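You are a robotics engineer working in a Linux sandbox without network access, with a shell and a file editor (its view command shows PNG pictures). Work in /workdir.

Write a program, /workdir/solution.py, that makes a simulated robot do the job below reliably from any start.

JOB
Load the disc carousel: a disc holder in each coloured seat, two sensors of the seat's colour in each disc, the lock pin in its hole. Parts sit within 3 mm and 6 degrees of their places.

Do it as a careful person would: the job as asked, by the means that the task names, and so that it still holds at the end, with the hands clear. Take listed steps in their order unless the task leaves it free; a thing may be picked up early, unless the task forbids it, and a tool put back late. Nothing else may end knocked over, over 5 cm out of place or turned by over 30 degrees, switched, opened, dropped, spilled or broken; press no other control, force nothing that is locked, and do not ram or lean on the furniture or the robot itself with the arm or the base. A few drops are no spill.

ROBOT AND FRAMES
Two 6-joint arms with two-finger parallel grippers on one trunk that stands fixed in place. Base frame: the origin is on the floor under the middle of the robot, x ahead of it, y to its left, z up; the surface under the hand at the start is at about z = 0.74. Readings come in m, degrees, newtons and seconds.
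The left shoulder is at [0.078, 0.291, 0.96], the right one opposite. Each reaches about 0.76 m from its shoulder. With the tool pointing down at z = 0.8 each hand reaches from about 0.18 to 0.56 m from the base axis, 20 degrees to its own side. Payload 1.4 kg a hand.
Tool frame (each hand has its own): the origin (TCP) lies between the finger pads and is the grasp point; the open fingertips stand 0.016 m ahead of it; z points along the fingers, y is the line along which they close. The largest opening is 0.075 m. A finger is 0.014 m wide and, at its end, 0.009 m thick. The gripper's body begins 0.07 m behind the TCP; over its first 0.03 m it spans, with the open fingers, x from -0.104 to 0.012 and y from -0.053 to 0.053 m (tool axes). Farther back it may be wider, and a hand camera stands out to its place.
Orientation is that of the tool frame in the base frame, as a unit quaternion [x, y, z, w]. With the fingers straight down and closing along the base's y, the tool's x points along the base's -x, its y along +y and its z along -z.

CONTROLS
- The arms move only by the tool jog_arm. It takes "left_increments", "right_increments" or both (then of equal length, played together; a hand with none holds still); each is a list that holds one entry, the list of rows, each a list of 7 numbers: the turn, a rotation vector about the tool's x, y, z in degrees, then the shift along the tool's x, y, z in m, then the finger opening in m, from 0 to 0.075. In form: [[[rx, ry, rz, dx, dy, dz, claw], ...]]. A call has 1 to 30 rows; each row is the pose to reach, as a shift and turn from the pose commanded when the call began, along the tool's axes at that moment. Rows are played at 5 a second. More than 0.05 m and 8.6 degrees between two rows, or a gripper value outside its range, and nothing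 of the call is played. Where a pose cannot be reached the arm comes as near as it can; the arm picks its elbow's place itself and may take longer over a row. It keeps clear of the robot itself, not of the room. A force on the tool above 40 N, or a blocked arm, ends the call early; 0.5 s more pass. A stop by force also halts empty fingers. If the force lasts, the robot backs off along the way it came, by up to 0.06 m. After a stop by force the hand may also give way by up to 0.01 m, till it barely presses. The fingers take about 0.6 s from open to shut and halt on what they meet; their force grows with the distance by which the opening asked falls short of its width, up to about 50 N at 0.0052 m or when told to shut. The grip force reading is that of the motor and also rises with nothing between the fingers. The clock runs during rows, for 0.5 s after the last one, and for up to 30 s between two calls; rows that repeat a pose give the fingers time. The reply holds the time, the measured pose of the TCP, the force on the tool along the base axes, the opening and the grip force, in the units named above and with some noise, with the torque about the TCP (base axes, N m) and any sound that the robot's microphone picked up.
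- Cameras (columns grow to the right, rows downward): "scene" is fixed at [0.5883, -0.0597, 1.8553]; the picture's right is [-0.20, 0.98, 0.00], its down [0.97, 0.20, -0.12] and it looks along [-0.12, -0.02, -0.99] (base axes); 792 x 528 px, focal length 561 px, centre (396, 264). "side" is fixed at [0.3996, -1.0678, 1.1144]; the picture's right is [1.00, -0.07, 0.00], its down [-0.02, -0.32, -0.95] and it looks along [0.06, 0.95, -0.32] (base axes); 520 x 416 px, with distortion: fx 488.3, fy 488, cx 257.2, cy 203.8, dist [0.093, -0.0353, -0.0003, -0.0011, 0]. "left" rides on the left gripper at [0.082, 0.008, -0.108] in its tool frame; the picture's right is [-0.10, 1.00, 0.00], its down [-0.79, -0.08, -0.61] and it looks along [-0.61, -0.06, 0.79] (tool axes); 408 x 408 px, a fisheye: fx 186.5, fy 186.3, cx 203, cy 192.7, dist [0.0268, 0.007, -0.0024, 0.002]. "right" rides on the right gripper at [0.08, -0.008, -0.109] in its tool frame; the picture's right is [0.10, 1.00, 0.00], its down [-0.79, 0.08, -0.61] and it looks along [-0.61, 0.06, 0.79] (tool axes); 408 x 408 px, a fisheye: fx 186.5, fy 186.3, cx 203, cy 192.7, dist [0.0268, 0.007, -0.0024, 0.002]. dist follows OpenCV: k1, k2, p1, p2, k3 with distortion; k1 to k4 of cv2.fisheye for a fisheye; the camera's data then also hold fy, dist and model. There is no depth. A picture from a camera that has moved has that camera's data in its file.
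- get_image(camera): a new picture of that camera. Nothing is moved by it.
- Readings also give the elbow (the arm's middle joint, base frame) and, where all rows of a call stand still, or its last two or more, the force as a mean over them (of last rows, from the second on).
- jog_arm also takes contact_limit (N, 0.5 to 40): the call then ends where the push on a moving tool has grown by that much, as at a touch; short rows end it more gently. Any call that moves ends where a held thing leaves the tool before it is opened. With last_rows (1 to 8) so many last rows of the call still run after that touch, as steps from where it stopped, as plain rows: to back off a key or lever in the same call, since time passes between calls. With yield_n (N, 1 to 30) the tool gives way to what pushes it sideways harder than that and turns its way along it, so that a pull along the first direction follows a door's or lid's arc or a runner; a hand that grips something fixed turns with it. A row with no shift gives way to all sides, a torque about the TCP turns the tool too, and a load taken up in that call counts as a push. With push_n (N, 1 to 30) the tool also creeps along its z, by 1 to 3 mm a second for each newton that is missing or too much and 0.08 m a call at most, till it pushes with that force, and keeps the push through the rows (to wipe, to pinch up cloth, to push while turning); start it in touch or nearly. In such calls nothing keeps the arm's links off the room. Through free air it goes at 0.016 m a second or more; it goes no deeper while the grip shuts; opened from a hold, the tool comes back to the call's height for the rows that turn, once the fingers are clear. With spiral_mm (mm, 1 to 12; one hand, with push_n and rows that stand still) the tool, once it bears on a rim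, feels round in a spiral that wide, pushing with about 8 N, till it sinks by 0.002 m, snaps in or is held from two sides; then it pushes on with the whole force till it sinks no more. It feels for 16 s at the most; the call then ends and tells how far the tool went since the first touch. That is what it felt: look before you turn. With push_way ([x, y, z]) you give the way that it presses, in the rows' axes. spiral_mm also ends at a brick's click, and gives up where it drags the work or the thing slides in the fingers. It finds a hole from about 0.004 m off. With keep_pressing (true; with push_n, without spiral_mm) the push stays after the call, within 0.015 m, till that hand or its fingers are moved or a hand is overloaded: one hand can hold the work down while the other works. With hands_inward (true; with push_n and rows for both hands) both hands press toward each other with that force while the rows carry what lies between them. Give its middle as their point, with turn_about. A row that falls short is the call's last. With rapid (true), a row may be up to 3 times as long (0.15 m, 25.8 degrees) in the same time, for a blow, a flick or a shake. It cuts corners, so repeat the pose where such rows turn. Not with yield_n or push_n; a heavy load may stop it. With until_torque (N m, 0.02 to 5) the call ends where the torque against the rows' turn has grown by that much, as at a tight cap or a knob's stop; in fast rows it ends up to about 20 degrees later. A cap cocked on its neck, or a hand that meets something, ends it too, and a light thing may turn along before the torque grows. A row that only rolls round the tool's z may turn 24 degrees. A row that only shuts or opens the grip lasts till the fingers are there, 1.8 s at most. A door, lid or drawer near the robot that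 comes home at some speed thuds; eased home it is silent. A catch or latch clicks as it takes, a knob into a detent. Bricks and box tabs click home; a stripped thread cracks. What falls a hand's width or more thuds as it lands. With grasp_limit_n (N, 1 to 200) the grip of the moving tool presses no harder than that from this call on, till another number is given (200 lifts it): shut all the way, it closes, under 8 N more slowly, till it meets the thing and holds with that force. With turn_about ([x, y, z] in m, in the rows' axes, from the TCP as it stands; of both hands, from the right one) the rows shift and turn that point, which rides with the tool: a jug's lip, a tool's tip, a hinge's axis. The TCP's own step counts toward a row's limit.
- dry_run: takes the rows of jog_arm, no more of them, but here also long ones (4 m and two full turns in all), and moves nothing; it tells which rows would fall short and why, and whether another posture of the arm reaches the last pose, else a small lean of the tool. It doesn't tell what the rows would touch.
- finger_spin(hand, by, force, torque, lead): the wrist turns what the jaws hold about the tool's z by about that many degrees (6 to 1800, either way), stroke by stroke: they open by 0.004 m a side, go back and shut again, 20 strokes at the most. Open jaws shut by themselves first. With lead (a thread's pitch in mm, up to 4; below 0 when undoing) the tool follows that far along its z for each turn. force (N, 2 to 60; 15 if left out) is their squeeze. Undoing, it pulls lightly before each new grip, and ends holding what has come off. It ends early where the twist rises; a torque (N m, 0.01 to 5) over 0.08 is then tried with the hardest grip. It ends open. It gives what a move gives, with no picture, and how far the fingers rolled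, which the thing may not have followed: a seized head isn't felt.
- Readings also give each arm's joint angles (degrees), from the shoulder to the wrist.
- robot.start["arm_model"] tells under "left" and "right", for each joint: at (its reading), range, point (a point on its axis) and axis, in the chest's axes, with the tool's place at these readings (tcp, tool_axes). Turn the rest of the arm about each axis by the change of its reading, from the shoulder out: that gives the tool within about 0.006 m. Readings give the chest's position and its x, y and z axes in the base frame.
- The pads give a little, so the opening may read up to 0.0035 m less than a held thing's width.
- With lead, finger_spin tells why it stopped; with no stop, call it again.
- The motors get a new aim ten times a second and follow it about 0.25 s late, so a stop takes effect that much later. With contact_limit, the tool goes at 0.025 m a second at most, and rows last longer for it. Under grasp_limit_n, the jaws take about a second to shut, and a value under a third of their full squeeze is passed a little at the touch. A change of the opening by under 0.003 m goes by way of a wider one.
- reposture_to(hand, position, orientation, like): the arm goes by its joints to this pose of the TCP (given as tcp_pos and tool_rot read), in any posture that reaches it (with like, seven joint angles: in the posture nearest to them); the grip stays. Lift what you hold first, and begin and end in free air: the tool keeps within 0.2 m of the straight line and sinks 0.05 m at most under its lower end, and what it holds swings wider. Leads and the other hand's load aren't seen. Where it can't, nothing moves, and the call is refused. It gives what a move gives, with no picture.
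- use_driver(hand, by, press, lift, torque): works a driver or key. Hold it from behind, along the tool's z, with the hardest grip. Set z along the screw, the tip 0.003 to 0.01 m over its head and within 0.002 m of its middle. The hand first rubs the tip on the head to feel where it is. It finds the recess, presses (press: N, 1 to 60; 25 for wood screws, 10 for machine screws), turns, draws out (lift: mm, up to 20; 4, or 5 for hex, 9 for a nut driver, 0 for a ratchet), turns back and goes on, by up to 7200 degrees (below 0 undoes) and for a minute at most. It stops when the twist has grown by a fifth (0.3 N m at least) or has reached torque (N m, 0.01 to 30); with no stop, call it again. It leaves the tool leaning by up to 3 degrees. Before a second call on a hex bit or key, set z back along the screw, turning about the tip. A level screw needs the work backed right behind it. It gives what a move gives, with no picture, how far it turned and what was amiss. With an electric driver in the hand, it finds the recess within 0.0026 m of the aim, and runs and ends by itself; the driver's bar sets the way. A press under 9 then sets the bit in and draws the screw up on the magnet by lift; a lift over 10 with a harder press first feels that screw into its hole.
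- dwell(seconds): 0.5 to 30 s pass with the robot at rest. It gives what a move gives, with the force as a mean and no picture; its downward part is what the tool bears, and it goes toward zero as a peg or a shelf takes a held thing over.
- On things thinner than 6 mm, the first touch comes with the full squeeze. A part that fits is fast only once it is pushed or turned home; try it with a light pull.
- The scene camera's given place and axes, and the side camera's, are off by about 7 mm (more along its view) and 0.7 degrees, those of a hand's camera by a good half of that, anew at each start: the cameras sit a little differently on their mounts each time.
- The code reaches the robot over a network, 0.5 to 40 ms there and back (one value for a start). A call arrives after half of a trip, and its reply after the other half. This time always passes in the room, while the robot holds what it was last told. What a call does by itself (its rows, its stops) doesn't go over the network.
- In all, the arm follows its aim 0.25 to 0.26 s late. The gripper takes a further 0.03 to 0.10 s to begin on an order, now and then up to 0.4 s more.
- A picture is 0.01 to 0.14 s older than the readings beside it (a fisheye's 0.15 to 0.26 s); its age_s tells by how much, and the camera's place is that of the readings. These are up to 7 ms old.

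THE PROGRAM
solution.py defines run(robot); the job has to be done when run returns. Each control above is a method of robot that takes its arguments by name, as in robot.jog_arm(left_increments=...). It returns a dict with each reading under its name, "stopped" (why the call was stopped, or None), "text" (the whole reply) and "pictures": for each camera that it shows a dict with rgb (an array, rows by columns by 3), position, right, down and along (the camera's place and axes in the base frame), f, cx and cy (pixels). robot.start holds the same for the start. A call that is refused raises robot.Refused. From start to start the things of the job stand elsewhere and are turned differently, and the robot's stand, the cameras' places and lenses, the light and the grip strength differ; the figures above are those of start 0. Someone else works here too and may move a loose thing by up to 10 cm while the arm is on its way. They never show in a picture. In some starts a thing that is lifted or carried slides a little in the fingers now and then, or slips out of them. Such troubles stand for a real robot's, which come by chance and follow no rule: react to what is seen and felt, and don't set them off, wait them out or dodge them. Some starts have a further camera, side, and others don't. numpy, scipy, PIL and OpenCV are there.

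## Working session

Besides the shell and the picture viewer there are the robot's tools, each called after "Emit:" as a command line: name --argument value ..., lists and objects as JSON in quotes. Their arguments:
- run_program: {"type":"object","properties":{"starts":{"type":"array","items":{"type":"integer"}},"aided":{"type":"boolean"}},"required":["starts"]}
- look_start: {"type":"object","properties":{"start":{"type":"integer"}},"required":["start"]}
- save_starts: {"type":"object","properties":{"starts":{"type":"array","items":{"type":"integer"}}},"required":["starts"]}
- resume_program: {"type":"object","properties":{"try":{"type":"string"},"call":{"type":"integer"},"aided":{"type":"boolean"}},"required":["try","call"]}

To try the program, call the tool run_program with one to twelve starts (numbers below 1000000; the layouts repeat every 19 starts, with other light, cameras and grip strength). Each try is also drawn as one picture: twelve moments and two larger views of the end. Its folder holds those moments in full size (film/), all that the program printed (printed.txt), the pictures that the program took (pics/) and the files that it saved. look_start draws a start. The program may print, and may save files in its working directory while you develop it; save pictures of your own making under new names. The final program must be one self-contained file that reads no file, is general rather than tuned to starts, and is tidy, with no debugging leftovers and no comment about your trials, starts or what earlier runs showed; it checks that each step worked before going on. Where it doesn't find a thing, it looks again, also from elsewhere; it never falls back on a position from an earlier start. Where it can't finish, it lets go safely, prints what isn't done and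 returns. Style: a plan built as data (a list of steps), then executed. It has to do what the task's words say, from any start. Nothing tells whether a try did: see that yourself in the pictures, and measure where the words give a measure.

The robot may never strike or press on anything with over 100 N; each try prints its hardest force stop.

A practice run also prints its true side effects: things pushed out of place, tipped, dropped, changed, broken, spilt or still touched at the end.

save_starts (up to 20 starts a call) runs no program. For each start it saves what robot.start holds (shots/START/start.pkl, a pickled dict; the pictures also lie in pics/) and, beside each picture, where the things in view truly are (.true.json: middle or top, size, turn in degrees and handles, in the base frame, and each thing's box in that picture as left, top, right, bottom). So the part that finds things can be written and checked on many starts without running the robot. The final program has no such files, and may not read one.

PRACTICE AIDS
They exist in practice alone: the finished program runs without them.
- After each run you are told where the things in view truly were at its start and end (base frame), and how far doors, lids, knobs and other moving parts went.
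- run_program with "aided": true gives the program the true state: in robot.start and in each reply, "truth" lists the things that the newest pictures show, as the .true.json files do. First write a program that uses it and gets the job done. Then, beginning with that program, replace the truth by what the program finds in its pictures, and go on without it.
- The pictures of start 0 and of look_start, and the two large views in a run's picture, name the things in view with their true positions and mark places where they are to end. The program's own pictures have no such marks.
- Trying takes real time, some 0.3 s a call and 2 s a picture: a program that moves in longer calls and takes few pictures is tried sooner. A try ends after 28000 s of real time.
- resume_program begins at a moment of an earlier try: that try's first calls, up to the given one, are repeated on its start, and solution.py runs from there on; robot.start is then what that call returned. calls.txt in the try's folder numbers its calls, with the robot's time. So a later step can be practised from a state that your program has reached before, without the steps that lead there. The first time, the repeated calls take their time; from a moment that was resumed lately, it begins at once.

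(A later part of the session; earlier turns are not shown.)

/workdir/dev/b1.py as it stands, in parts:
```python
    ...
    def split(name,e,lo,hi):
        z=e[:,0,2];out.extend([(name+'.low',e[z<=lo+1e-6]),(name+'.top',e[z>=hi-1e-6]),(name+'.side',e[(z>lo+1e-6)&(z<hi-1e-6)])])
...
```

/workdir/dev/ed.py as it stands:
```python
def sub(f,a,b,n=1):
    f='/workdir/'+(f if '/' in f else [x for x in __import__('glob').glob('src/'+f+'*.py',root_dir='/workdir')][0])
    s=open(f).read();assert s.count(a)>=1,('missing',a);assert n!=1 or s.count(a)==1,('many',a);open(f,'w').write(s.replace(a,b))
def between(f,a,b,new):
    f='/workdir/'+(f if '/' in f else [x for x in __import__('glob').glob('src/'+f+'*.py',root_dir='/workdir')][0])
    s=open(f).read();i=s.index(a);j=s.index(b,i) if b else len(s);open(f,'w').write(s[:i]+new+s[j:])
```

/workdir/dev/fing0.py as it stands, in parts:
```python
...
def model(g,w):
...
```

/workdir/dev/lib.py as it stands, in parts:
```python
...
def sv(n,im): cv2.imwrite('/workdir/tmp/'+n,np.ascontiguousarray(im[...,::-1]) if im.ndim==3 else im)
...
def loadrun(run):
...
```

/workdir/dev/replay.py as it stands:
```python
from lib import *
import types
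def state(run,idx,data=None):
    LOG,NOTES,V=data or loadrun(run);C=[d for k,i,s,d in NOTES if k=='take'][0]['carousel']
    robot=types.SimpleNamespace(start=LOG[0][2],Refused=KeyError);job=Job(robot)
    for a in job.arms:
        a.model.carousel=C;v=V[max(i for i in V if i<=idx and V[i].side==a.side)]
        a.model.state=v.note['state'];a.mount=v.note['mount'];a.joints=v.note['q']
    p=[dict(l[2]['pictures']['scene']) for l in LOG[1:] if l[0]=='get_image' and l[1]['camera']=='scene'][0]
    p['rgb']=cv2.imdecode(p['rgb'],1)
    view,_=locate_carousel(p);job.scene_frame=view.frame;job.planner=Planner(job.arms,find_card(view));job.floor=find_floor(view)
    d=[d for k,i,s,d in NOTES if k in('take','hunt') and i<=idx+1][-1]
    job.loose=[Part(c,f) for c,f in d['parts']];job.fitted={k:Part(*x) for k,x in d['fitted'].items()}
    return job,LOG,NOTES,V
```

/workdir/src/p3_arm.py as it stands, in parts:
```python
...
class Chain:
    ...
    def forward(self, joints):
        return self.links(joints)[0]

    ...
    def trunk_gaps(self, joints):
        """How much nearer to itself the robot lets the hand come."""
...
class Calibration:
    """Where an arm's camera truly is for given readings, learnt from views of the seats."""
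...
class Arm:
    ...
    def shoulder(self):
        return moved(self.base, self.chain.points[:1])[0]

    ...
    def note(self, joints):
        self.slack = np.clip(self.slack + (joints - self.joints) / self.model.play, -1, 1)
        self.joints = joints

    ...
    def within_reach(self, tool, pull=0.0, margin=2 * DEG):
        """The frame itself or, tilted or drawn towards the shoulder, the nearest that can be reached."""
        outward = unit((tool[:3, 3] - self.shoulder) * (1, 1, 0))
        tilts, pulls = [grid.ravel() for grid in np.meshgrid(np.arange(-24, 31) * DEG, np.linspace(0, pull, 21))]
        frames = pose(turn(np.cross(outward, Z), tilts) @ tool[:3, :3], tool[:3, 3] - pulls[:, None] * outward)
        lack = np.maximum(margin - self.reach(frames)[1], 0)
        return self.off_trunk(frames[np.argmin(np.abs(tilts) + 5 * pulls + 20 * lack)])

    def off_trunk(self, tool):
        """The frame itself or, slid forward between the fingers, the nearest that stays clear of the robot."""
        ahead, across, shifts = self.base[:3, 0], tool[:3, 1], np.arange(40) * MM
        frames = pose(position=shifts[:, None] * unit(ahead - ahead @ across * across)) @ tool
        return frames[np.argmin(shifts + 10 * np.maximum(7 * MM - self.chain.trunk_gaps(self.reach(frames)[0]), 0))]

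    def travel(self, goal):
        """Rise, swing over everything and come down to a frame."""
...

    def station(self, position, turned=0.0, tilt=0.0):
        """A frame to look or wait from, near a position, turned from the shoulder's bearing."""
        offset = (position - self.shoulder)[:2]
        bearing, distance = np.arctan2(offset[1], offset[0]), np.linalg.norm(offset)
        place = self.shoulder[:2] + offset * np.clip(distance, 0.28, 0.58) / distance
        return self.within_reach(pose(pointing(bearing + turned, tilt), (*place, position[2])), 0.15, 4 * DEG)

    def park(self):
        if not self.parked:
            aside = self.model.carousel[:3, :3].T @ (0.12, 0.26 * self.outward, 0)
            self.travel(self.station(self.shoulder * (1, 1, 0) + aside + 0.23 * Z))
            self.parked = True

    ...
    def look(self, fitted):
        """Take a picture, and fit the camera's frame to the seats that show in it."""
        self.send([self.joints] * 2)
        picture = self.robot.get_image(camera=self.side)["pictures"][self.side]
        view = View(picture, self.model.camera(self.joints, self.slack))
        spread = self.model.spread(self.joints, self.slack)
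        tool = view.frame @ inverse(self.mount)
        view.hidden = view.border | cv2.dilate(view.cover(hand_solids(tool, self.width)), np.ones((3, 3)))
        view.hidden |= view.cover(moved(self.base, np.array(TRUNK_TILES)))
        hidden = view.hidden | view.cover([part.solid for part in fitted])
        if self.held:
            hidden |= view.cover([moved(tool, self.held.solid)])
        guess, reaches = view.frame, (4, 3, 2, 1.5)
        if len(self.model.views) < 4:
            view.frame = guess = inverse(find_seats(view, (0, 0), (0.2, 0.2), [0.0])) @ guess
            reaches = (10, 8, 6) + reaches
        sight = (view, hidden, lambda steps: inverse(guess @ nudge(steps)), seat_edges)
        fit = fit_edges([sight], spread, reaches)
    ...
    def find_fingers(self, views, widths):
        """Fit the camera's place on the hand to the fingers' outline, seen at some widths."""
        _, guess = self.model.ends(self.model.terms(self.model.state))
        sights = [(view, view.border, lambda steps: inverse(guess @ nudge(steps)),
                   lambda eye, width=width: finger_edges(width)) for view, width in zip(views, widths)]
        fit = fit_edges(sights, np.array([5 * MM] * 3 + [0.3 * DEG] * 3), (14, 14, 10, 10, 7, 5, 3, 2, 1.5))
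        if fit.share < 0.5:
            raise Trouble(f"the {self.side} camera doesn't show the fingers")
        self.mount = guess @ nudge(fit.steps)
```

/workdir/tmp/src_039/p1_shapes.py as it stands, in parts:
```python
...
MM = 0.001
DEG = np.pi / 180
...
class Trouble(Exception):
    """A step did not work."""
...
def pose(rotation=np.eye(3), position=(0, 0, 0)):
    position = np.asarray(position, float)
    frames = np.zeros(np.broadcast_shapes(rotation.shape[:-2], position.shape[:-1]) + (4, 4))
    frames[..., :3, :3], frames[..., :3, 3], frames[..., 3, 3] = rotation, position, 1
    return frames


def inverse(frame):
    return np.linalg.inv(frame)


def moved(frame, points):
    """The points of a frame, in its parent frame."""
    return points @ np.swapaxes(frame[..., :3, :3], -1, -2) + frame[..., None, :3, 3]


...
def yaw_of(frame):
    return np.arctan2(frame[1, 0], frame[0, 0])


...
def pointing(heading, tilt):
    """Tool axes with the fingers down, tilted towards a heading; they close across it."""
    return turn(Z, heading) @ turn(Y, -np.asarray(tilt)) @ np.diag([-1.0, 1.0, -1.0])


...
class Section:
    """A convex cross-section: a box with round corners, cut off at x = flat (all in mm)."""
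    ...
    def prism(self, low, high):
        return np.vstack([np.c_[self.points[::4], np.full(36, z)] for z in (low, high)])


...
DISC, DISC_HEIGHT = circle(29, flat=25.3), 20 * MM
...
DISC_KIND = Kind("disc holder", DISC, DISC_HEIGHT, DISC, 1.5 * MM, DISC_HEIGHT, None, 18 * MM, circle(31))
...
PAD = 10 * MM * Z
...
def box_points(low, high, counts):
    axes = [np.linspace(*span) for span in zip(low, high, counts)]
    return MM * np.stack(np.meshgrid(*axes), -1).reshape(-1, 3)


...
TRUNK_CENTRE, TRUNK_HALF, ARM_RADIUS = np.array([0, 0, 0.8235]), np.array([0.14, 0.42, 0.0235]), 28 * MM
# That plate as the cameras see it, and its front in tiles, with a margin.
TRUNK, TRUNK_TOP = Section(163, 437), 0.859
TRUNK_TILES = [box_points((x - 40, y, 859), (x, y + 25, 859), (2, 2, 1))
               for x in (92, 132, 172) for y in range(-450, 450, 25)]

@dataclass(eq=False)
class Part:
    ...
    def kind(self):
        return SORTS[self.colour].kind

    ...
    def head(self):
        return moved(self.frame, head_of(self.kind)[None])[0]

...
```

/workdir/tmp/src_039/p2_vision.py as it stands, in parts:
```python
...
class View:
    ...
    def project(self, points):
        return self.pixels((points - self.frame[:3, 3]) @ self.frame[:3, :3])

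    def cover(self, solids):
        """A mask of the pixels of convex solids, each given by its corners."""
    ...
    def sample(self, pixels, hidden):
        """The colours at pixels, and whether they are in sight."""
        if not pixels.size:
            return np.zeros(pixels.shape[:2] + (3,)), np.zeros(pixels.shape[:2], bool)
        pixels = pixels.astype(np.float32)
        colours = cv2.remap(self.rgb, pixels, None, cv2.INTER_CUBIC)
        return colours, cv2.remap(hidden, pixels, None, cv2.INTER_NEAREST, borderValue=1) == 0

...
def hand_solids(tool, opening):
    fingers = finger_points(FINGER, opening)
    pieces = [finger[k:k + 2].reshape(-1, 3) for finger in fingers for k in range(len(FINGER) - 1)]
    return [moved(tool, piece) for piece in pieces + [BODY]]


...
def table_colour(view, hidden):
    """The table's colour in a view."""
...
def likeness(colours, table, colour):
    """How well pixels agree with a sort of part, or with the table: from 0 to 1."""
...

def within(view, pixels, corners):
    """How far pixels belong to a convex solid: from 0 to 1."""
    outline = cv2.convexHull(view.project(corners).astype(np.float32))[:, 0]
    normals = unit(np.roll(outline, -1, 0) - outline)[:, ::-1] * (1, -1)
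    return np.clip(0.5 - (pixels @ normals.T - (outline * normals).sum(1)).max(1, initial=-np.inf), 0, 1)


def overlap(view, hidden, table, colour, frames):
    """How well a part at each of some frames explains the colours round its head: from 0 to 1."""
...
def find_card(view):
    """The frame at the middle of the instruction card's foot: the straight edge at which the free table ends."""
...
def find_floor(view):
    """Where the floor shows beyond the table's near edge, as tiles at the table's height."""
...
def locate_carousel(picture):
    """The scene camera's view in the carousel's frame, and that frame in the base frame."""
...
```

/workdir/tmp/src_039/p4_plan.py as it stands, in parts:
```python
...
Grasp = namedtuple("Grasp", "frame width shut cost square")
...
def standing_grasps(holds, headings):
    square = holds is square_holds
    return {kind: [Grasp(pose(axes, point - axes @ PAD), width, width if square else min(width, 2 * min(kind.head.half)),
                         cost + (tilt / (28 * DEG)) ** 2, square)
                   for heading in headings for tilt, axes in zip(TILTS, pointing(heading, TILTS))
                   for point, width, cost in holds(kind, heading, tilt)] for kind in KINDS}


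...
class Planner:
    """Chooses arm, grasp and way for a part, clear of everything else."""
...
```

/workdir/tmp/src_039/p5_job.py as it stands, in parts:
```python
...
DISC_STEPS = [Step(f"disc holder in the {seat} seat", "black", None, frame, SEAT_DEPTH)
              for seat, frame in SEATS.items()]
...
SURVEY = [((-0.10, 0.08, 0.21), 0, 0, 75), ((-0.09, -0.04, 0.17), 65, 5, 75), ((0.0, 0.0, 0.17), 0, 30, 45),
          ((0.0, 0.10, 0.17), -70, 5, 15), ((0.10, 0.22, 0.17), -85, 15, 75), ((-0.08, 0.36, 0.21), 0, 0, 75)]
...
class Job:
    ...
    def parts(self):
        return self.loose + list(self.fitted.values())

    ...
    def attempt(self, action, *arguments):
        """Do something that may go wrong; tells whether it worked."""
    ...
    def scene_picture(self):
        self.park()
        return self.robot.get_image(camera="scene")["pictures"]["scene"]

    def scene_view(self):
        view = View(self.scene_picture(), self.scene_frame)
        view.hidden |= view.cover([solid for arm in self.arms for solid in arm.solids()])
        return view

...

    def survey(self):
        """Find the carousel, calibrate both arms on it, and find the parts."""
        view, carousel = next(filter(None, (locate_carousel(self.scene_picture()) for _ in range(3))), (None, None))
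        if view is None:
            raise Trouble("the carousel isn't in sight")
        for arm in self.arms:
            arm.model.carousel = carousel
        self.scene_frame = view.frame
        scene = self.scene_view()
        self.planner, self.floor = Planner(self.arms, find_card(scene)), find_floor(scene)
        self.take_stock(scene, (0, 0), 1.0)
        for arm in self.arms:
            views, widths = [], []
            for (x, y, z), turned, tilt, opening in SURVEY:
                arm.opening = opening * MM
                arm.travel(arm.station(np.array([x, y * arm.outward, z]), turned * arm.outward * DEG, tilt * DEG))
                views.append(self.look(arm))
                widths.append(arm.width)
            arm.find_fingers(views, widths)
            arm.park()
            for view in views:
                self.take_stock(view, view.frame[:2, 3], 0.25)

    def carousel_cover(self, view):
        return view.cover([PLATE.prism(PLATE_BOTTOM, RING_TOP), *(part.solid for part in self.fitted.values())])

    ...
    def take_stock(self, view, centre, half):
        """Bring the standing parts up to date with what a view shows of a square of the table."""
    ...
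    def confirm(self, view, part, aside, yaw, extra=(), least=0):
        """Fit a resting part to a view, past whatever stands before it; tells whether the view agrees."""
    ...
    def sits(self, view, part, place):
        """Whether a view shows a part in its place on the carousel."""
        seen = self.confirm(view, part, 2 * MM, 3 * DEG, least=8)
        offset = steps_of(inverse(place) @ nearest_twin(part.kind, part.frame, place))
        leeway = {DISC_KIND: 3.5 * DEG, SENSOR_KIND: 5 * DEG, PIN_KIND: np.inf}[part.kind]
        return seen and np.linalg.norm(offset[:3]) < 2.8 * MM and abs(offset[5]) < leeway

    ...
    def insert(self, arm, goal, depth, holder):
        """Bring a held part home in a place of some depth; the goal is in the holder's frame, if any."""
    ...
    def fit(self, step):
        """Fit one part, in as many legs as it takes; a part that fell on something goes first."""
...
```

View /workdir/tmp/a.png

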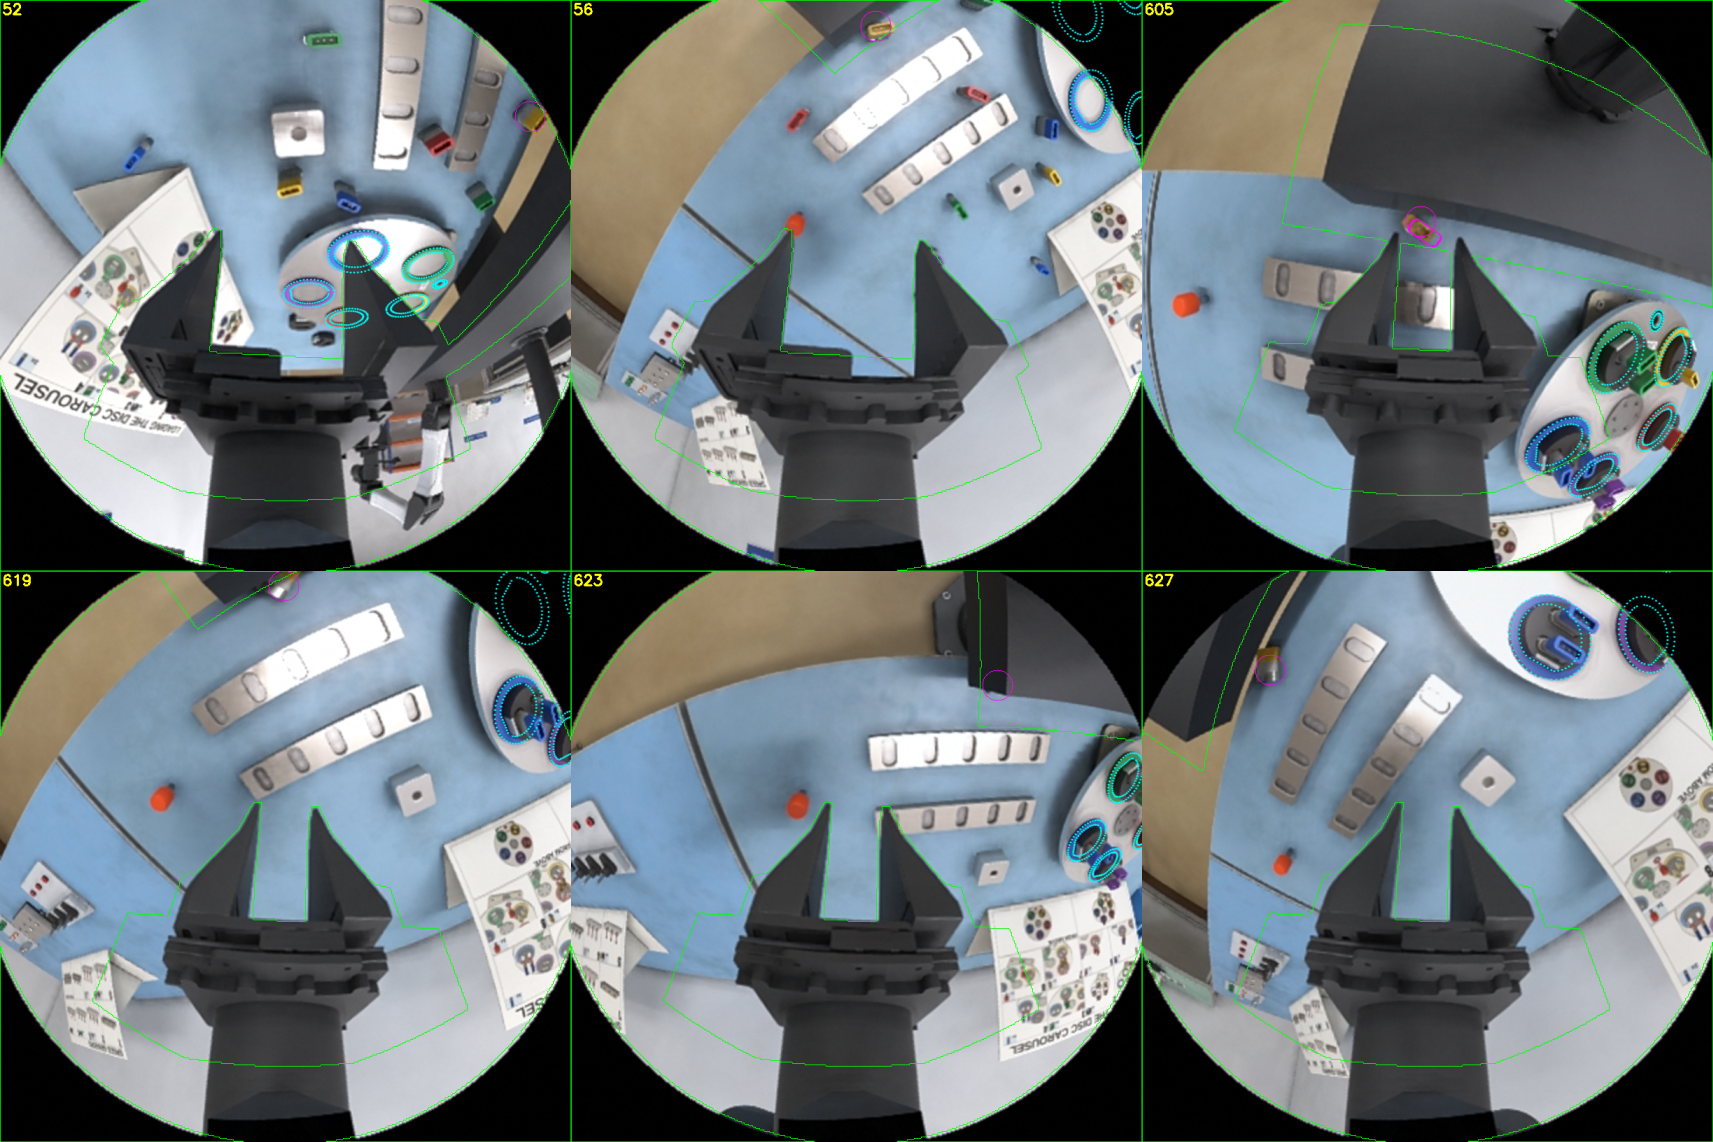

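```bash
cd /workdir; cat > dev/tr1.py <<'E'
from replay import *
run,idx=sys.argv[1],int(sys.argv[2])
job,LOG,NOTES,V=state(run,idx)
for k,i,s,d in NOTES:
    if k=='send' and idx<=i-1<=idx+3:
        a=job.arms[s=='right'];qs=np.array([d['q0'],*d['cmds']])
        print(i-1,s,len(qs),'end q',(d['q']/DEG).round())
        for q in qs: print('  ',(q/DEG).round(),round(a.chain.trunk_gaps(q)*1000,1),(a.chain.forward(q)[:3,3]*1000).round())
        break
print(len(LOG[idx][1]['right_increments'][0]))
E
python3 dev/tr1.py 039_73 600; grep -h "out of reach" runs/03[789]_*/log.txt | cut -c1-200
```

```text
601 right 20 end q [-19.  20. 126.  64. 100. -16.]
   [ 50.  22. 104.  53.  89.  -6.] 56.8 [262. -62. 867.]
   [ 50.  21. 104.  54.  89.  -6.] 59.2 [263. -61. 875.]
   [ 50.  20. 103.  56.  89.  -6.] 61.7 [263. -62. 884.]
   [ 50.  19. 100.  59.  89.  -7.] 67.3 [264. -63. 899.]
   [50. 18. 97. 63. 89. -7.] 78.2 [264. -64. 920.]
   [50. 18. 96. 64. 89. -7.] 80.4 [264. -64. 924.]
   [50. 18. 96. 64. 89. -7.] 80.4 [264. -64. 924.]
   [ 36.  16. 101.  68.  92.  -9.] 87.1 [ 290. -149.  920.]
   [ 22.  15. 105.  71.  94. -11.] 71.4 [ 290. -228.  918.]
   [  8.  13. 110.  74.  96. -12.] 57.2 [ 268. -297.  917.]
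   [ -6.  12. 115.  76.  98. -14.] 44.4 [ 229. -350.  916.]
   [-19.  11. 121.  78. 100. -16.] 33.1 [ 179. -385.  916.]
   [-19.  11. 121.  78. 100. -16.] 33.1 [ 179. -385.  916.]
   [-19.  14. 122.  74. 100. -16.] 30.9 [ 180. -385.  899.]
   [-19.  17. 125.  68. 100. -16.] 10.1 [ 180. -385.  872.]
   [-19.  21. 127.  63. 100. -16.] 4.7 [ 179. -385.  851.]
   [-19.  23. 128.  60. 100. -16.] 4.3 [ 179. -385.  836.]
   [-19.  25. 128.  57. 100. -16.] 4.1 [ 179. -385.  827.]
   [-19.  25. 128.  57. 100. -16.] 4.1 [ 179. -385.  824.]
   [-19.  25. 128.  57. 100. -16.] 4.1 [ 179. -385.  824.]
29
 746 TEXT {'right hand out of reach, approached as far as the arm can': "row 25 (row 25: the arm would meet the robot's body; short by 0.018 m and 0.0 degrees)"}
 747 TROUBLE the right arm was stopped: out of reach
 217 TEXT {'left hand out of reach, approached as far as the arm can': "row 3 (row 3: the arm would meet the robot's body; short by 0.003 m and 0.0 degrees)"}
 600 TEXT {'right hand out of reach, approached as far as the arm can': "row 26 (row 26: the arm would meet the robot's body; short by 0.016 m and 0.0 degrees)"}
 601 TROUBLE the right arm was stopped: out of reach
```

```bash
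cd /workdir; cat > tmp/e.py <<'E'
import sys;sys.path.insert(0,'dev')
from ed import *
sub('p3',"np.maximum(7 * MM - self.chain.trunk_gaps","np.maximum(9 * MM - self.chain.trunk_gaps")
sub('p3',"        view.hidden |= view.cover(moved(self.base, np.array(TRUNK_TILES)))\n","        view.hidden |= dark_within(view, view.cover(moved(self.base, np.array(TRUNK_TILES))))\n")
sub('p2','def within(view, pixels, corners):','''def dark_within(view, mask):
    """The broad dark patches of a view that lie within a mask."""
    dark = mask & (likeness(view.rgb, table_colour(view, view.hidden | mask), "black") > 0.2)
    return cv2.dilate(cv2.erode(dark, np.ones((5, 5))), np.ones((9, 9)))


def within(view, pixels, corners):''')
between('p3','    def station(self','    def park(self','''    def station(self, position, turned=0.0, tilt=0.0):
        """A frame to look or wait from, turned from the shoulder's bearing; it leans towards a position too near."""
        offset = (position - self.shoulder)[:2]
        bearing, distance = np.arctan2(offset[1], offset[0]), np.linalg.norm(offset)
        place = self.shoulder[:2] + offset * np.clip(distance, 0.28, 0.58) / distance
        tilt -= np.arctan2(max(0.28 - distance, 0), 0.2)
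        return self.within_reach(pose(pointing(bearing + turned, tilt), (*place, position[2])), 0.15, 4 * DEG)

''')
E
python3 tmp/e.py; cat > dev/tr2.py <<'E'
from replay import *
ims=[];C={}
for a in sys.argv[1:]:
    run,i=a.split(':');i=int(i)
    if run not in C: C[run]=loadrun(run)
    job,LOG,NOTES,V=state(run,max(i,100),C[run]);v=V[i];arm=job.arms[v.side=='right'];arm.model.state=v.note['state']
    tool=v.frame@inverse(v.note['mount'])
    v.hidden=v.border|cv2.dilate(v.cover(hand_solids(tool,v.note['width'])),np.ones((3,3)))
    m=v.cover(moved(arm.base,np.array(TRUNK_TILES)))
    if m.sum()<300: continue
    t=time.time();v.hidden=dark_within(v,m);print(a,time.time()-t,m.sum(),v.hidden.sum())
    im=v.lens['rgb'].copy()
    for mk,c in ((m,(0,255,255)),(v.hidden,(255,0,255))):
        for k in cv2.findContours(mk,cv2.RETR_LIST,cv2.CHAIN_APPROX_NONE)[0]: cv2.polylines(im,[k],True,c,1)
    cv2.putText(im,a,(3,14),0,0.5,(255,255,0),1);ims.append(im)
ims=ims[:12];ims+=[ims[0]*0]*(-len(ims)%4)
sv('a.png',np.vstack([np.hstack(ims[i:i+4]) for i in range(0,len(ims),4)]))
E
python3 dev/tr2.py 039_73:56 039_73:605 039_73:613 039_73:627 $(for r in 039_64 039_75 039_77 039_63; do grep -A8 "TAKE.*\[-1[4-9]" runs/${r/_/_start}/log.txt | grep look | sed -n '1p;3p' | awk -v r=$r '{print r":"$1}'; done)
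```

```text
039_73:56 0.007885456085205078 3269 2425
039_73:605 0.008696794509887695 41706 34289
039_73:613 0.00820469856262207 66446 51967
039_73:627 0.00857686996459961 8800 8569
039_64:94 0.009433984756469727 24526 25440
039_64:277 0.012002944946289062 35083 29823
039_75:125 0.009362220764160156 29988 30926
039_75:195 0.008922338485717773 51125 48926
039_77:122 0.009170055389404297 51902 49806
039_77:261 0.009458780288696289 41381 43315
039_63:450 0.012230157852172852 20522 17589
039_63:487 0.012081384658813477 42168 43267
```

View /workdir/tmp/a.png

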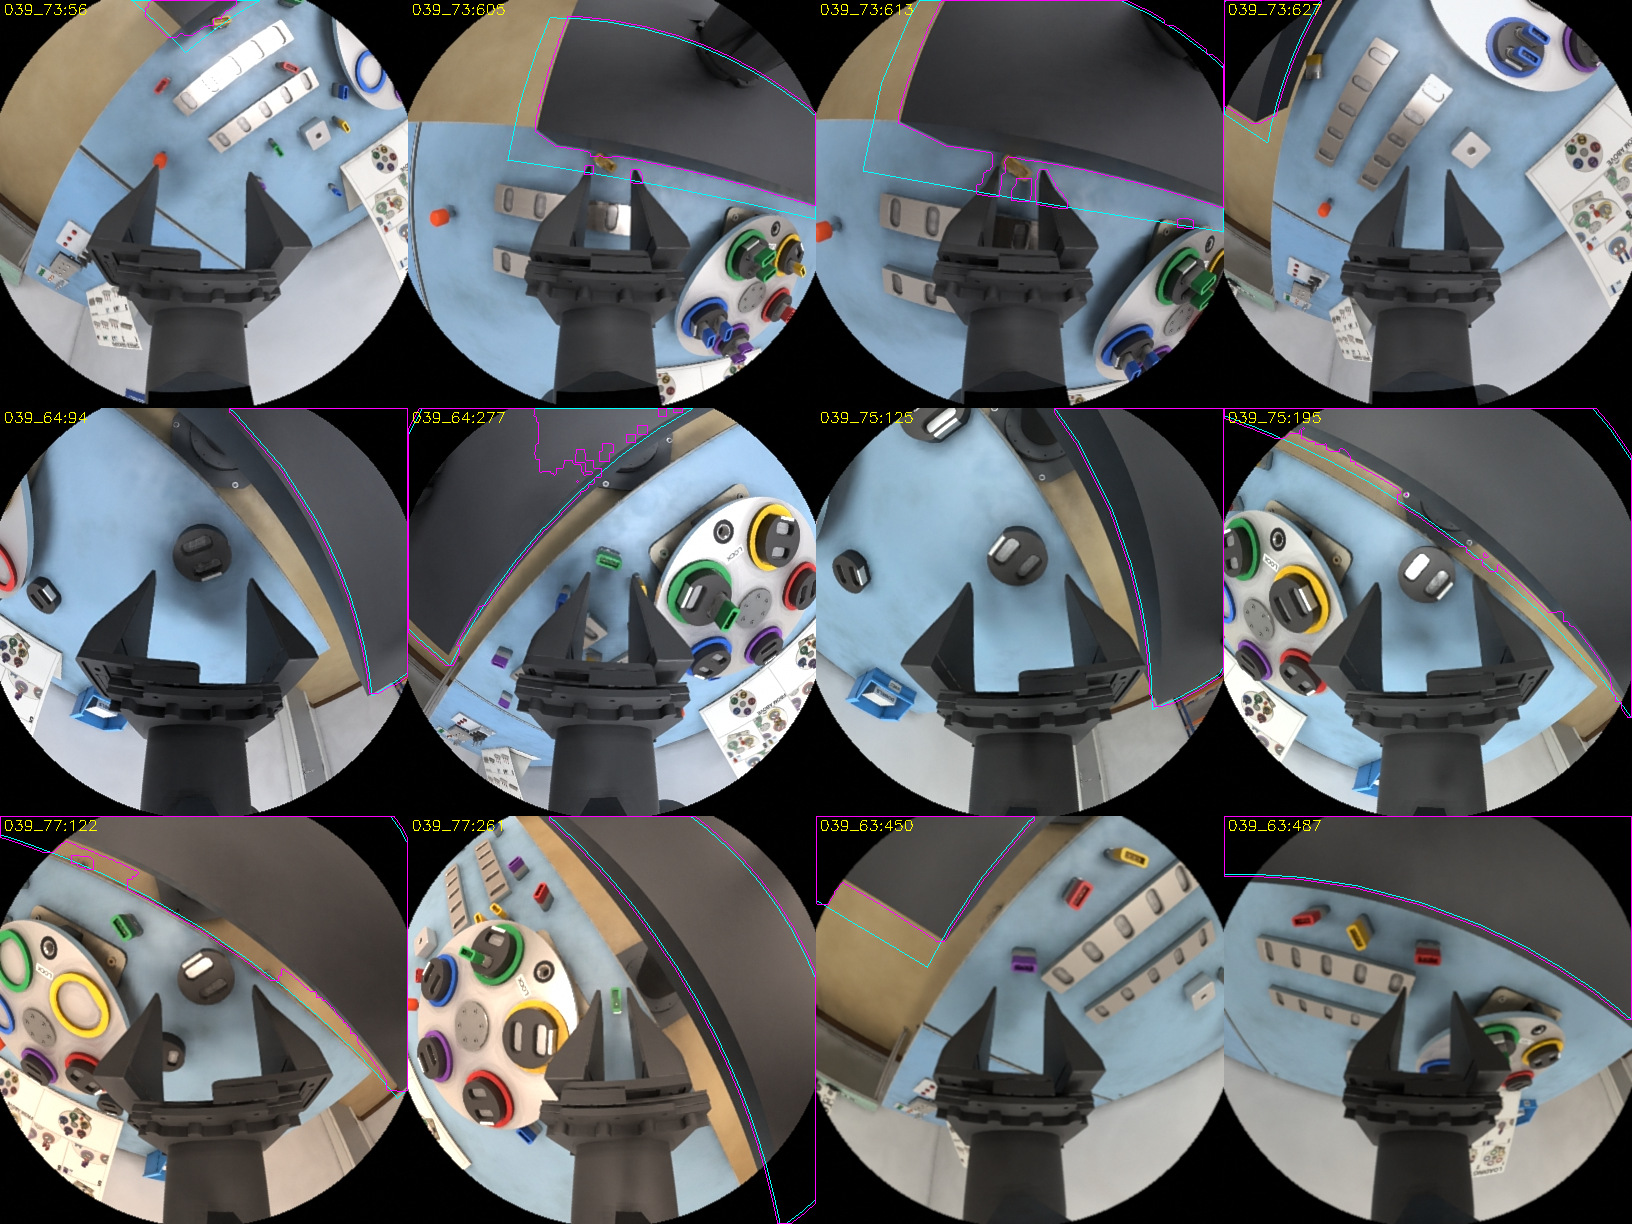

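```bash
cd /workdir; cat > tmp/e.py <<'E'
import sys;sys.path.insert(0,'dev')
from ed import *
between('p1','# That plate as the cameras see it','@dataclass','''# That plate as the cameras see it, and in tiles: what it surely covers, and the front rim that it may cover.
TRUNK, TRUNK_TOP = Section(163, 437), 0.859
TRUNK_TILES = np.array([[box_points((back, y, 859), (front, y + 25, 859), (2, 2, 1)) for y in range(-450, 450, 25)]
                        for back, front in ((55, 100), (100, 145), (135, 174))])


''')
sub('p3',"        view.hidden |= dark_within(view, view.cover(moved(self.base, np.array(TRUNK_TILES))))\n",
"""        back, middle, rim = map(view.cover, moved(self.base, TRUNK_TILES))
        view.hidden |= back | middle
        view.hidden |= dark_within(view, rim)
""")
sub('dev/tr2.py',"    m=v.cover(moved(arm.base,np.array(TRUNK_TILES)))\n","    b,c,m=map(v.cover,moved(arm.base,TRUNK_TILES));v.hidden|=b|c\n")
sub('dev/tr2.py',"v.hidden=dark_within(v,m)","v.hidden=dark_within(v,m)|b|c")
E
python3 tmp/e.py; python3 dev/tr2.py 039_73:56 039_73:605 039_73:613 039_64:277 >/dev/null; cat > dev/tr3.py <<'E'
from replay import *
job,LOG,NOTES,V=state('039_73',605);arm=job.arms[1]
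for i in (56,605,608,613):
    v=V[i];tool=v.frame@inverse(v.note['mount']);v.located=True
    v.hidden=v.border|cv2.dilate(v.cover(hand_solids(tool,v.note['width'])),np.ones((3,3)))
    b,c,m=map(v.cover,moved(arm.base,TRUNK_TILES));v.hidden|=b|c;v.hidden|=dark_within(v,m)
    p=[p for p in job.loose if p.colour=='yellow'][0]
    job.take_stock(v,p.frame[:2,3],0.14);print(i,[(q.colour,(q.frame[:2,3]*1000).round(1),round(yaw_of(q.frame)/DEG),round(q.match,2)) for q in job.loose])
    print('  ',job.confirm(v,p,2.5*MM,4*DEG),(p.frame[:3,3]*1000).round(1),round(yaw_of(p.frame)/DEG))
E
python3 dev/tr3.py
```

```text
56 [('orange', array([ -51.9, -485.8]), 0, 0.0), ('yellow', array([-157.9, -263. ]), 152, np.float64(0.91)), ('red', array([-140.9, -392.4]), 10, np.float64(0.93)), ('red', array([ -44.7, -220.1]), 126, np.float64(0.79))]
   True [-157.9 -263.    -0. ] 152
605 [('orange', array([ -51.9, -485.8]), 0, 0.0), ('yellow', array([-158.5, -263.8]), 155, np.float64(0.85)), ('red', array([ -44.7, -220.1]), 126, np.float64(0.79))]
   True [-158.5 -263.8    0. ] 155
608 [('orange', array([ -51.9, -485.8]), 0, 0.0), ('yellow', array([-158.5, -263.8]), 155, np.float64(0.85)), ('red', array([ -44.7, -220.1]), 126, np.float64(0.79))]
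   True [-158.8 -263.8    0. ] 153
613 [('orange', array([ -51.9, -485.8]), 0, 0.0), ('yellow', array([-158.8, -263.8]), 153, np.float64(0.85)), ('red', array([ -44.7, -220.1]), 126, np.float64(0.79))]
   True [-158.9 -262.1    0. ] 154
```

View /workdir/tmp/a.png

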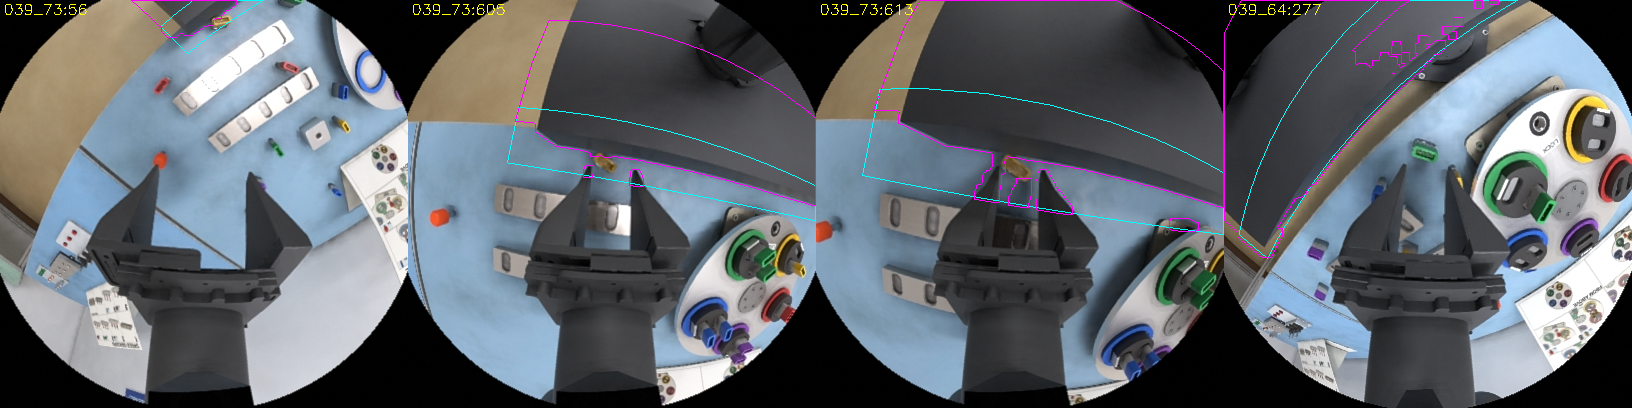

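```bash
cd /workdir; cat > tmp/e.py <<'E'
import sys;sys.path.insert(0,'dev')
from ed import *
between('p5','    def survey(self):','    def carousel_cover','''    def calibrate(self, arm):
        """Calibrate an arm afresh, on the seats and on its own fingers, and note the parts that it sees meanwhile."""
        arm.model, arm.trim = Calibration(arm.chain, arm.model.mount, arm.model.carousel), np.eye(4)
        views, widths = [], []
        for (x, y, z), turned, tilt, opening in SURVEY:
            arm.opening = opening * MM
            arm.travel(arm.station(np.array([x, y * arm.outward, z]), turned * arm.outward * DEG, tilt * DEG))
            views.append(self.look(arm))
            widths.append(arm.width)
        if sum(view.located for view in views) < 4:
            raise Trouble(f"the {arm.side} camera doesn't show the seats")
        arm.find_fingers(views, widths)
        arm.park()
        for view in views:
            self.take_stock(view, view.frame[:2, 3], 0.25)

    def survey(self):
        """Find the carousel, calibrate both arms on it, and find the parts."""
        view, carousel = next(filter(None, (locate_carousel(self.scene_picture()) for _ in range(3))), (None, None))
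        if view is None:
            raise Trouble("the carousel isn't in sight")
        for arm in self.arms:
            arm.model.carousel = carousel
        self.scene_frame = view.frame
        scene = self.scene_view()
        self.planner, self.floor = Planner(self.arms, find_card(scene)), find_floor(scene)
        self.take_stock(scene, (0, 0), 1.0)
        for arm in self.arms:
            if not any(self.attempt(self.calibrate, arm) for _ in range(3)):
                raise Trouble(f"the {arm.side} arm can't be calibrated")

''')
sub('p3',"if fit.share < 0.5:\n            raise Trouble(f\"the {self.side} camera","if fit.share < 0.65:\n            raise Trouble(f\"the {self.side} camera")
sub('p4',"""    return {kind: [Grasp(pose(axes, point - axes @ PAD), width, width if square else min(width, 2 * min(kind.head.half)),
                         cost + (tilt / (28 * DEG)) ** 2, square)""","""    return {kind: [Grasp(pose(axes, point - axes @ PAD), width, width if square else min(width, *2 * kind.head.half),
                         cost + (tilt / (28 * DEG)) ** 2, square)""")
E
python3 tmp/e.py; for r in runs/039_*; do echo $r $(grep -c . $r/log.txt) unlocated_survey $(head -13 $r/log.txt | grep -c "look . False") missed $(grep -c MISSED $r/log.txt) notsits $(grep -c "NOT SITS" $r/log.txt) wider $(grep -c WIDER $r/log.txt) takes $(grep -c TAKE $r/log.txt) drags $(grep -c DRAG $r/log.txt); done; for s in 68 75 76 66 69; do echo == $s; grep -B1 -A4 "TROUBLE" <(grep "STEP\|TAKE\|DRAG\|DOWN\|HUNT\|stray\|TROUBLE\|GAVE\|RECOG" runs/039_start$s/log.txt) | cut -c1-180; done
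```

```text
runs/039_start63 753 unlocated_survey 0 missed 0 notsits 8 wider 0 takes 19 drags 0
runs/039_start64 749 unlocated_survey 0 missed 0 notsits 8 wider 0 takes 19 drags 0
runs/039_start65 13 unlocated_survey 0 missed 0 notsits 0 wider 0 takes 0 drags 0
runs/039_start66 838 unlocated_survey 0 missed 1 notsits 10 wider 0 takes 22 drags 0
runs/039_start68 827 unlocated_survey 0 missed 3 notsits 11 wider 0 takes 20 drags 0
runs/039_start69 815 unlocated_survey 0 missed 0 notsits 12 wider 0 takes 22 drags 0
runs/039_start70 738 unlocated_survey 0 missed 1 notsits 8 wider 0 takes 18 drags 0
runs/039_start73 985 unlocated_survey 0 missed 0 notsits 8 wider 4 takes 19 drags 1
runs/039_start74 792 unlocated_survey 0 missed 2 notsits 8 wider 0 takes 20 drags 0
runs/039_start75 831 unlocated_survey 0 missed 1 notsits 5 wider 0 takes 23 drags 0
runs/039_start76 881 unlocated_survey 0 missed 1 notsits 15 wider 0 takes 23 drags 0
runs/039_start77 759 unlocated_survey 0 missed 2 notsits 8 wider 0 takes 19 drags 0
== 68
 219  TAKE left bla[-15.2 210.0 10.7]-165/0.00  tilt -8 w [54.3] pad [-1.9 0.0 21.9] skew [0. 0.] cost 4.3 last True
 233 TROUBLE the left arm was stopped: stopped in row 6 (left hand): the held thing left the tool; the commanded pose is now the measured one
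 245  RECOGNISE disc holder in the blue seat False [-1.9 -0.2 -1.7][-0.8 0.4 -0.1] 19 95
 245   stray bla[-18.6 208.8 10.8]-165/0.87
 245  HUNT [-15.9 211.7 66.3] ['black'] found ['bla[-18.6 208.8 10.8]-165/0.87']
 245  TAKE left bla[-18.6 208.8 10.8]-165/0.87  tilt -8 w [54.3] pad [-1.9 0.0 21.9] skew [0. 0.] cost 4.3 last True
== 75
 190  TAKE left bla[-164.7 151.4 10.8]86/0.94  tilt -16 w [58.0] pad [0.0 0.0 19.6] skew [0. 0.] cost 6.1 last False
 205 TROUBLE the left arm was stopped: stopped in row 6 (left hand): the held thing left the tool; the commanded pose is now the measured one
 218   stray bla[-163.5 154.0 10.8]86/0.87
 218   stray bla_[-162.6 154.1 28.1][-0.96, 0.27, -0.0]/0.29
 218   stray bla_[-119.8 73.2 47.5][-0.69, -0.72, -0.0]/0.22
 218  HUNT [-162.3 154.0 65.3] ['black'] found ['bla[-163.5 154.0 10.8]86/0.87']
--
 479  TAKE right pur[-52.3 -150.4 29.0]140/0.87  tilt -24 w [10.6] pad [0.0 0.0 28.0] skew [0. 0.] cost 5.6 last False
 484 TROUBLE the part stands otherwise than planned
 484  TAKE right pur[-52.0 -151.2 29.0]137/0.75 ROUGH tilt -8 w [21.0] pad [-0.0 -0.0 33.9] skew [0. 0.] cost 8.0 last False
 498  DOWN pur[-120.0 165.0 29.0]-105/0.00 tilt -8
 513  TAKE right pur[-120.2 167.1 29.0]-68/0.00  tilt 22 w [25.1] pad [0.0 0.0 33.9] skew [0. 0.] cost 1.7 last True
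 558 STEP red sensor in the inner slot loose 5
== 76
  58  TAKE right bla[-77.8 301.0 10.8]14/0.90  tilt 28 w [58.0] pad [0.0 0.0 23.2] skew [0. 0.] cost 5.5 last True
  75 TROUBLE the right arm was stopped: stopped in row 8 (right hand): the held thing left the tool; the commanded pose is now the measured one
  90  RECOGNISE disc holder in the purple seat False [0.0 2.7 -2.4][-0.1 1.1 0.5] 14 54
  90   stray bla[-87.6 294.7 10.8]14/0.90
  90  HUNT [-80.8 296.0 170.4] ['black'] found ['bla[-87.6 294.7 10.8]14/0.90']
  92  TAKE right bla[-87.6 294.7 10.8]14/0.90  tilt 28 w [58.0] pad [0.0 0.0 23.2] skew [0. 0.] cost 5.3 last True
--
 601  TAKE right red[-144.7 -426.7 29.0]148/0.88  tilt 16 w [10.6] pad [0.0 0.0 27.6] skew [0. 0.] cost 1.3 last True
 617 TROUBLE the right arm was stopped: stopped in row 2 (right hand): the held thing left the tool; the commanded pose is now the measured one
 629  RECOGNISE red sensor in the inner slot False [0.0 0.0 0.0][0.0 0.0 0.0] 0 174
 629   stray red_[13.1 11.2 55.1][-1.0, -0.0, 0.0]/0.79
 641   stray red_[13.1 11.2 55.1][1.0, -0.0, 0.0]/0.83
 641   stray red_[13.1 11.2 55.1][-1.0, -0.0, 0.0]/0.83
== 66
 276  TAKE right gre[114.4 -447.5 29.0]11/0.83  tilt -24 w [10.6] pad [0.0 0.0 28.0] skew [0. 0.] cost 1.8 last True
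 280 TROUBLE the part stands otherwise than planned
 280  TAKE right gre[115.5 -451.1 29.0]7/0.74  tilt 28 w [25.1] pad [0.0 0.0 34.2] skew [0. 0.] cost 2.3 last True
 313 STEP green sensor in the outer slot loose 10
 315  TAKE left gre[-87.9 -120.0 29.0]111/0.88  tilt 0 w [10.6] pad [0.0 7.0 26.0] skew [12. 16.] cost 12.5 last False
 331  DOWN gre[-90.0 195.0 29.0]135/0.00 tilt 0
== 69
  90  TAKE left bla[141.9 341.4 10.8]69/0.87  tilt 37 w [58.0] pad [0.0 0.0 20.3] skew [0. 0.] cost 6.6 last True
  94 TROUBLE the part isn't where it was
 107  RECOGNISE disc holder in the purple seat False [0.2 0.1 -0.5][0.1 -0.0 0.0] 46 81
 107   stray bla[142.3 346.2 10.8]69/0.96
 107  HUNT [138.7 337.7 80.5] ['black'] found ['bla[142.3 346.2 10.8]69/0.96']
 107  TAKE left bla[37.5 205.2 10.8]-16/0.92  tilt 37 w [58.0] pad [0.0 0.0 20.3] skew [0. 0.] cost 6.6 last True
```

```bash
cd /workdir; cat > dev/em1.py <<'E'
from replay import *
import itertools
res={True:[],False:[]}
for run in sys.argv[1:]:
    data=loadrun(run);LOG,NOTES,V=data;job=state(run,100,data)[0]
    takes=[(i,d) for k,i,s,d in NOTES if k=='take']
    for i in sorted(V)[::2]:
        v=V[i];v.located=v.note['located']
        before=[d for j,d in takes if j<=i+1][-1:];after=[d for j,d in takes if j>i+1][:1]
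        if not after or v.frame[2,3]<0.2: continue
        fb=before[0]['fitted'] if before else {};fa=after[0]['fitted']
        for st in DISC_STEPS:
            if (st.name in fb)!=(st.name in fa): continue
            there=st.name in fb;job.loose=[];job.fitted={k:Part(*x) for k,x in fa.items() if k!=st.name}
            p=Part('black',st.frame.copy());ok=job.sits(v,p,st.frame)
            if ok:
                hidden=v.hidden|v.cover([q.solid for q in job.parts if q.kind is not DISC_KIND])
                table=table_colour(v,v.hidden|job.carousel_cover(v))
                pts=moved(p.frame,np.vstack([DISC.prism(20*MM,20*MM)[:36]*(s,s,1) for s in (0.75,0.85)]))
                c,seen=v.sample(v.project(pts)[None],hidden)
                res[there].append((overlap(v,hidden,table,'black',[p.frame])[0],(likeness(c,table,'black')*seen).sum()/max(seen.sum(),1),seen.mean()))
            else: res[there].append((-1,-1,-1))
for k,r in res.items():
    r=np.array(r);ok=r[:,0]>=0;print(k,len(r),'pass',ok.sum())
    if ok.any(): print(np.percentile(r[ok],[0,2,10,50,90,98,100],axis=0).T.round(2))
E
OMP_NUM_THREADS=1 python3 dev/em1.py 039_69 039_63 039_76 039_77 039_66 039_74
```

```text
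True 577 pass 416
[[0.22 0.39 0.55 0.66 0.77 0.82 0.9 ]
 [0.67 0.89 0.95 1.   1.   1.   1.  ]
 [0.1  0.25 0.39 0.65 1.   1.   1.  ]]
False 230 pass 24
[[0.01 0.01 0.01 0.09 0.23 0.3  0.34]
 [0.   0.   0.01 0.12 0.37 0.47 0.5 ]
 [0.03 0.16 0.39 0.87 1.   1.   1.  ]]
```

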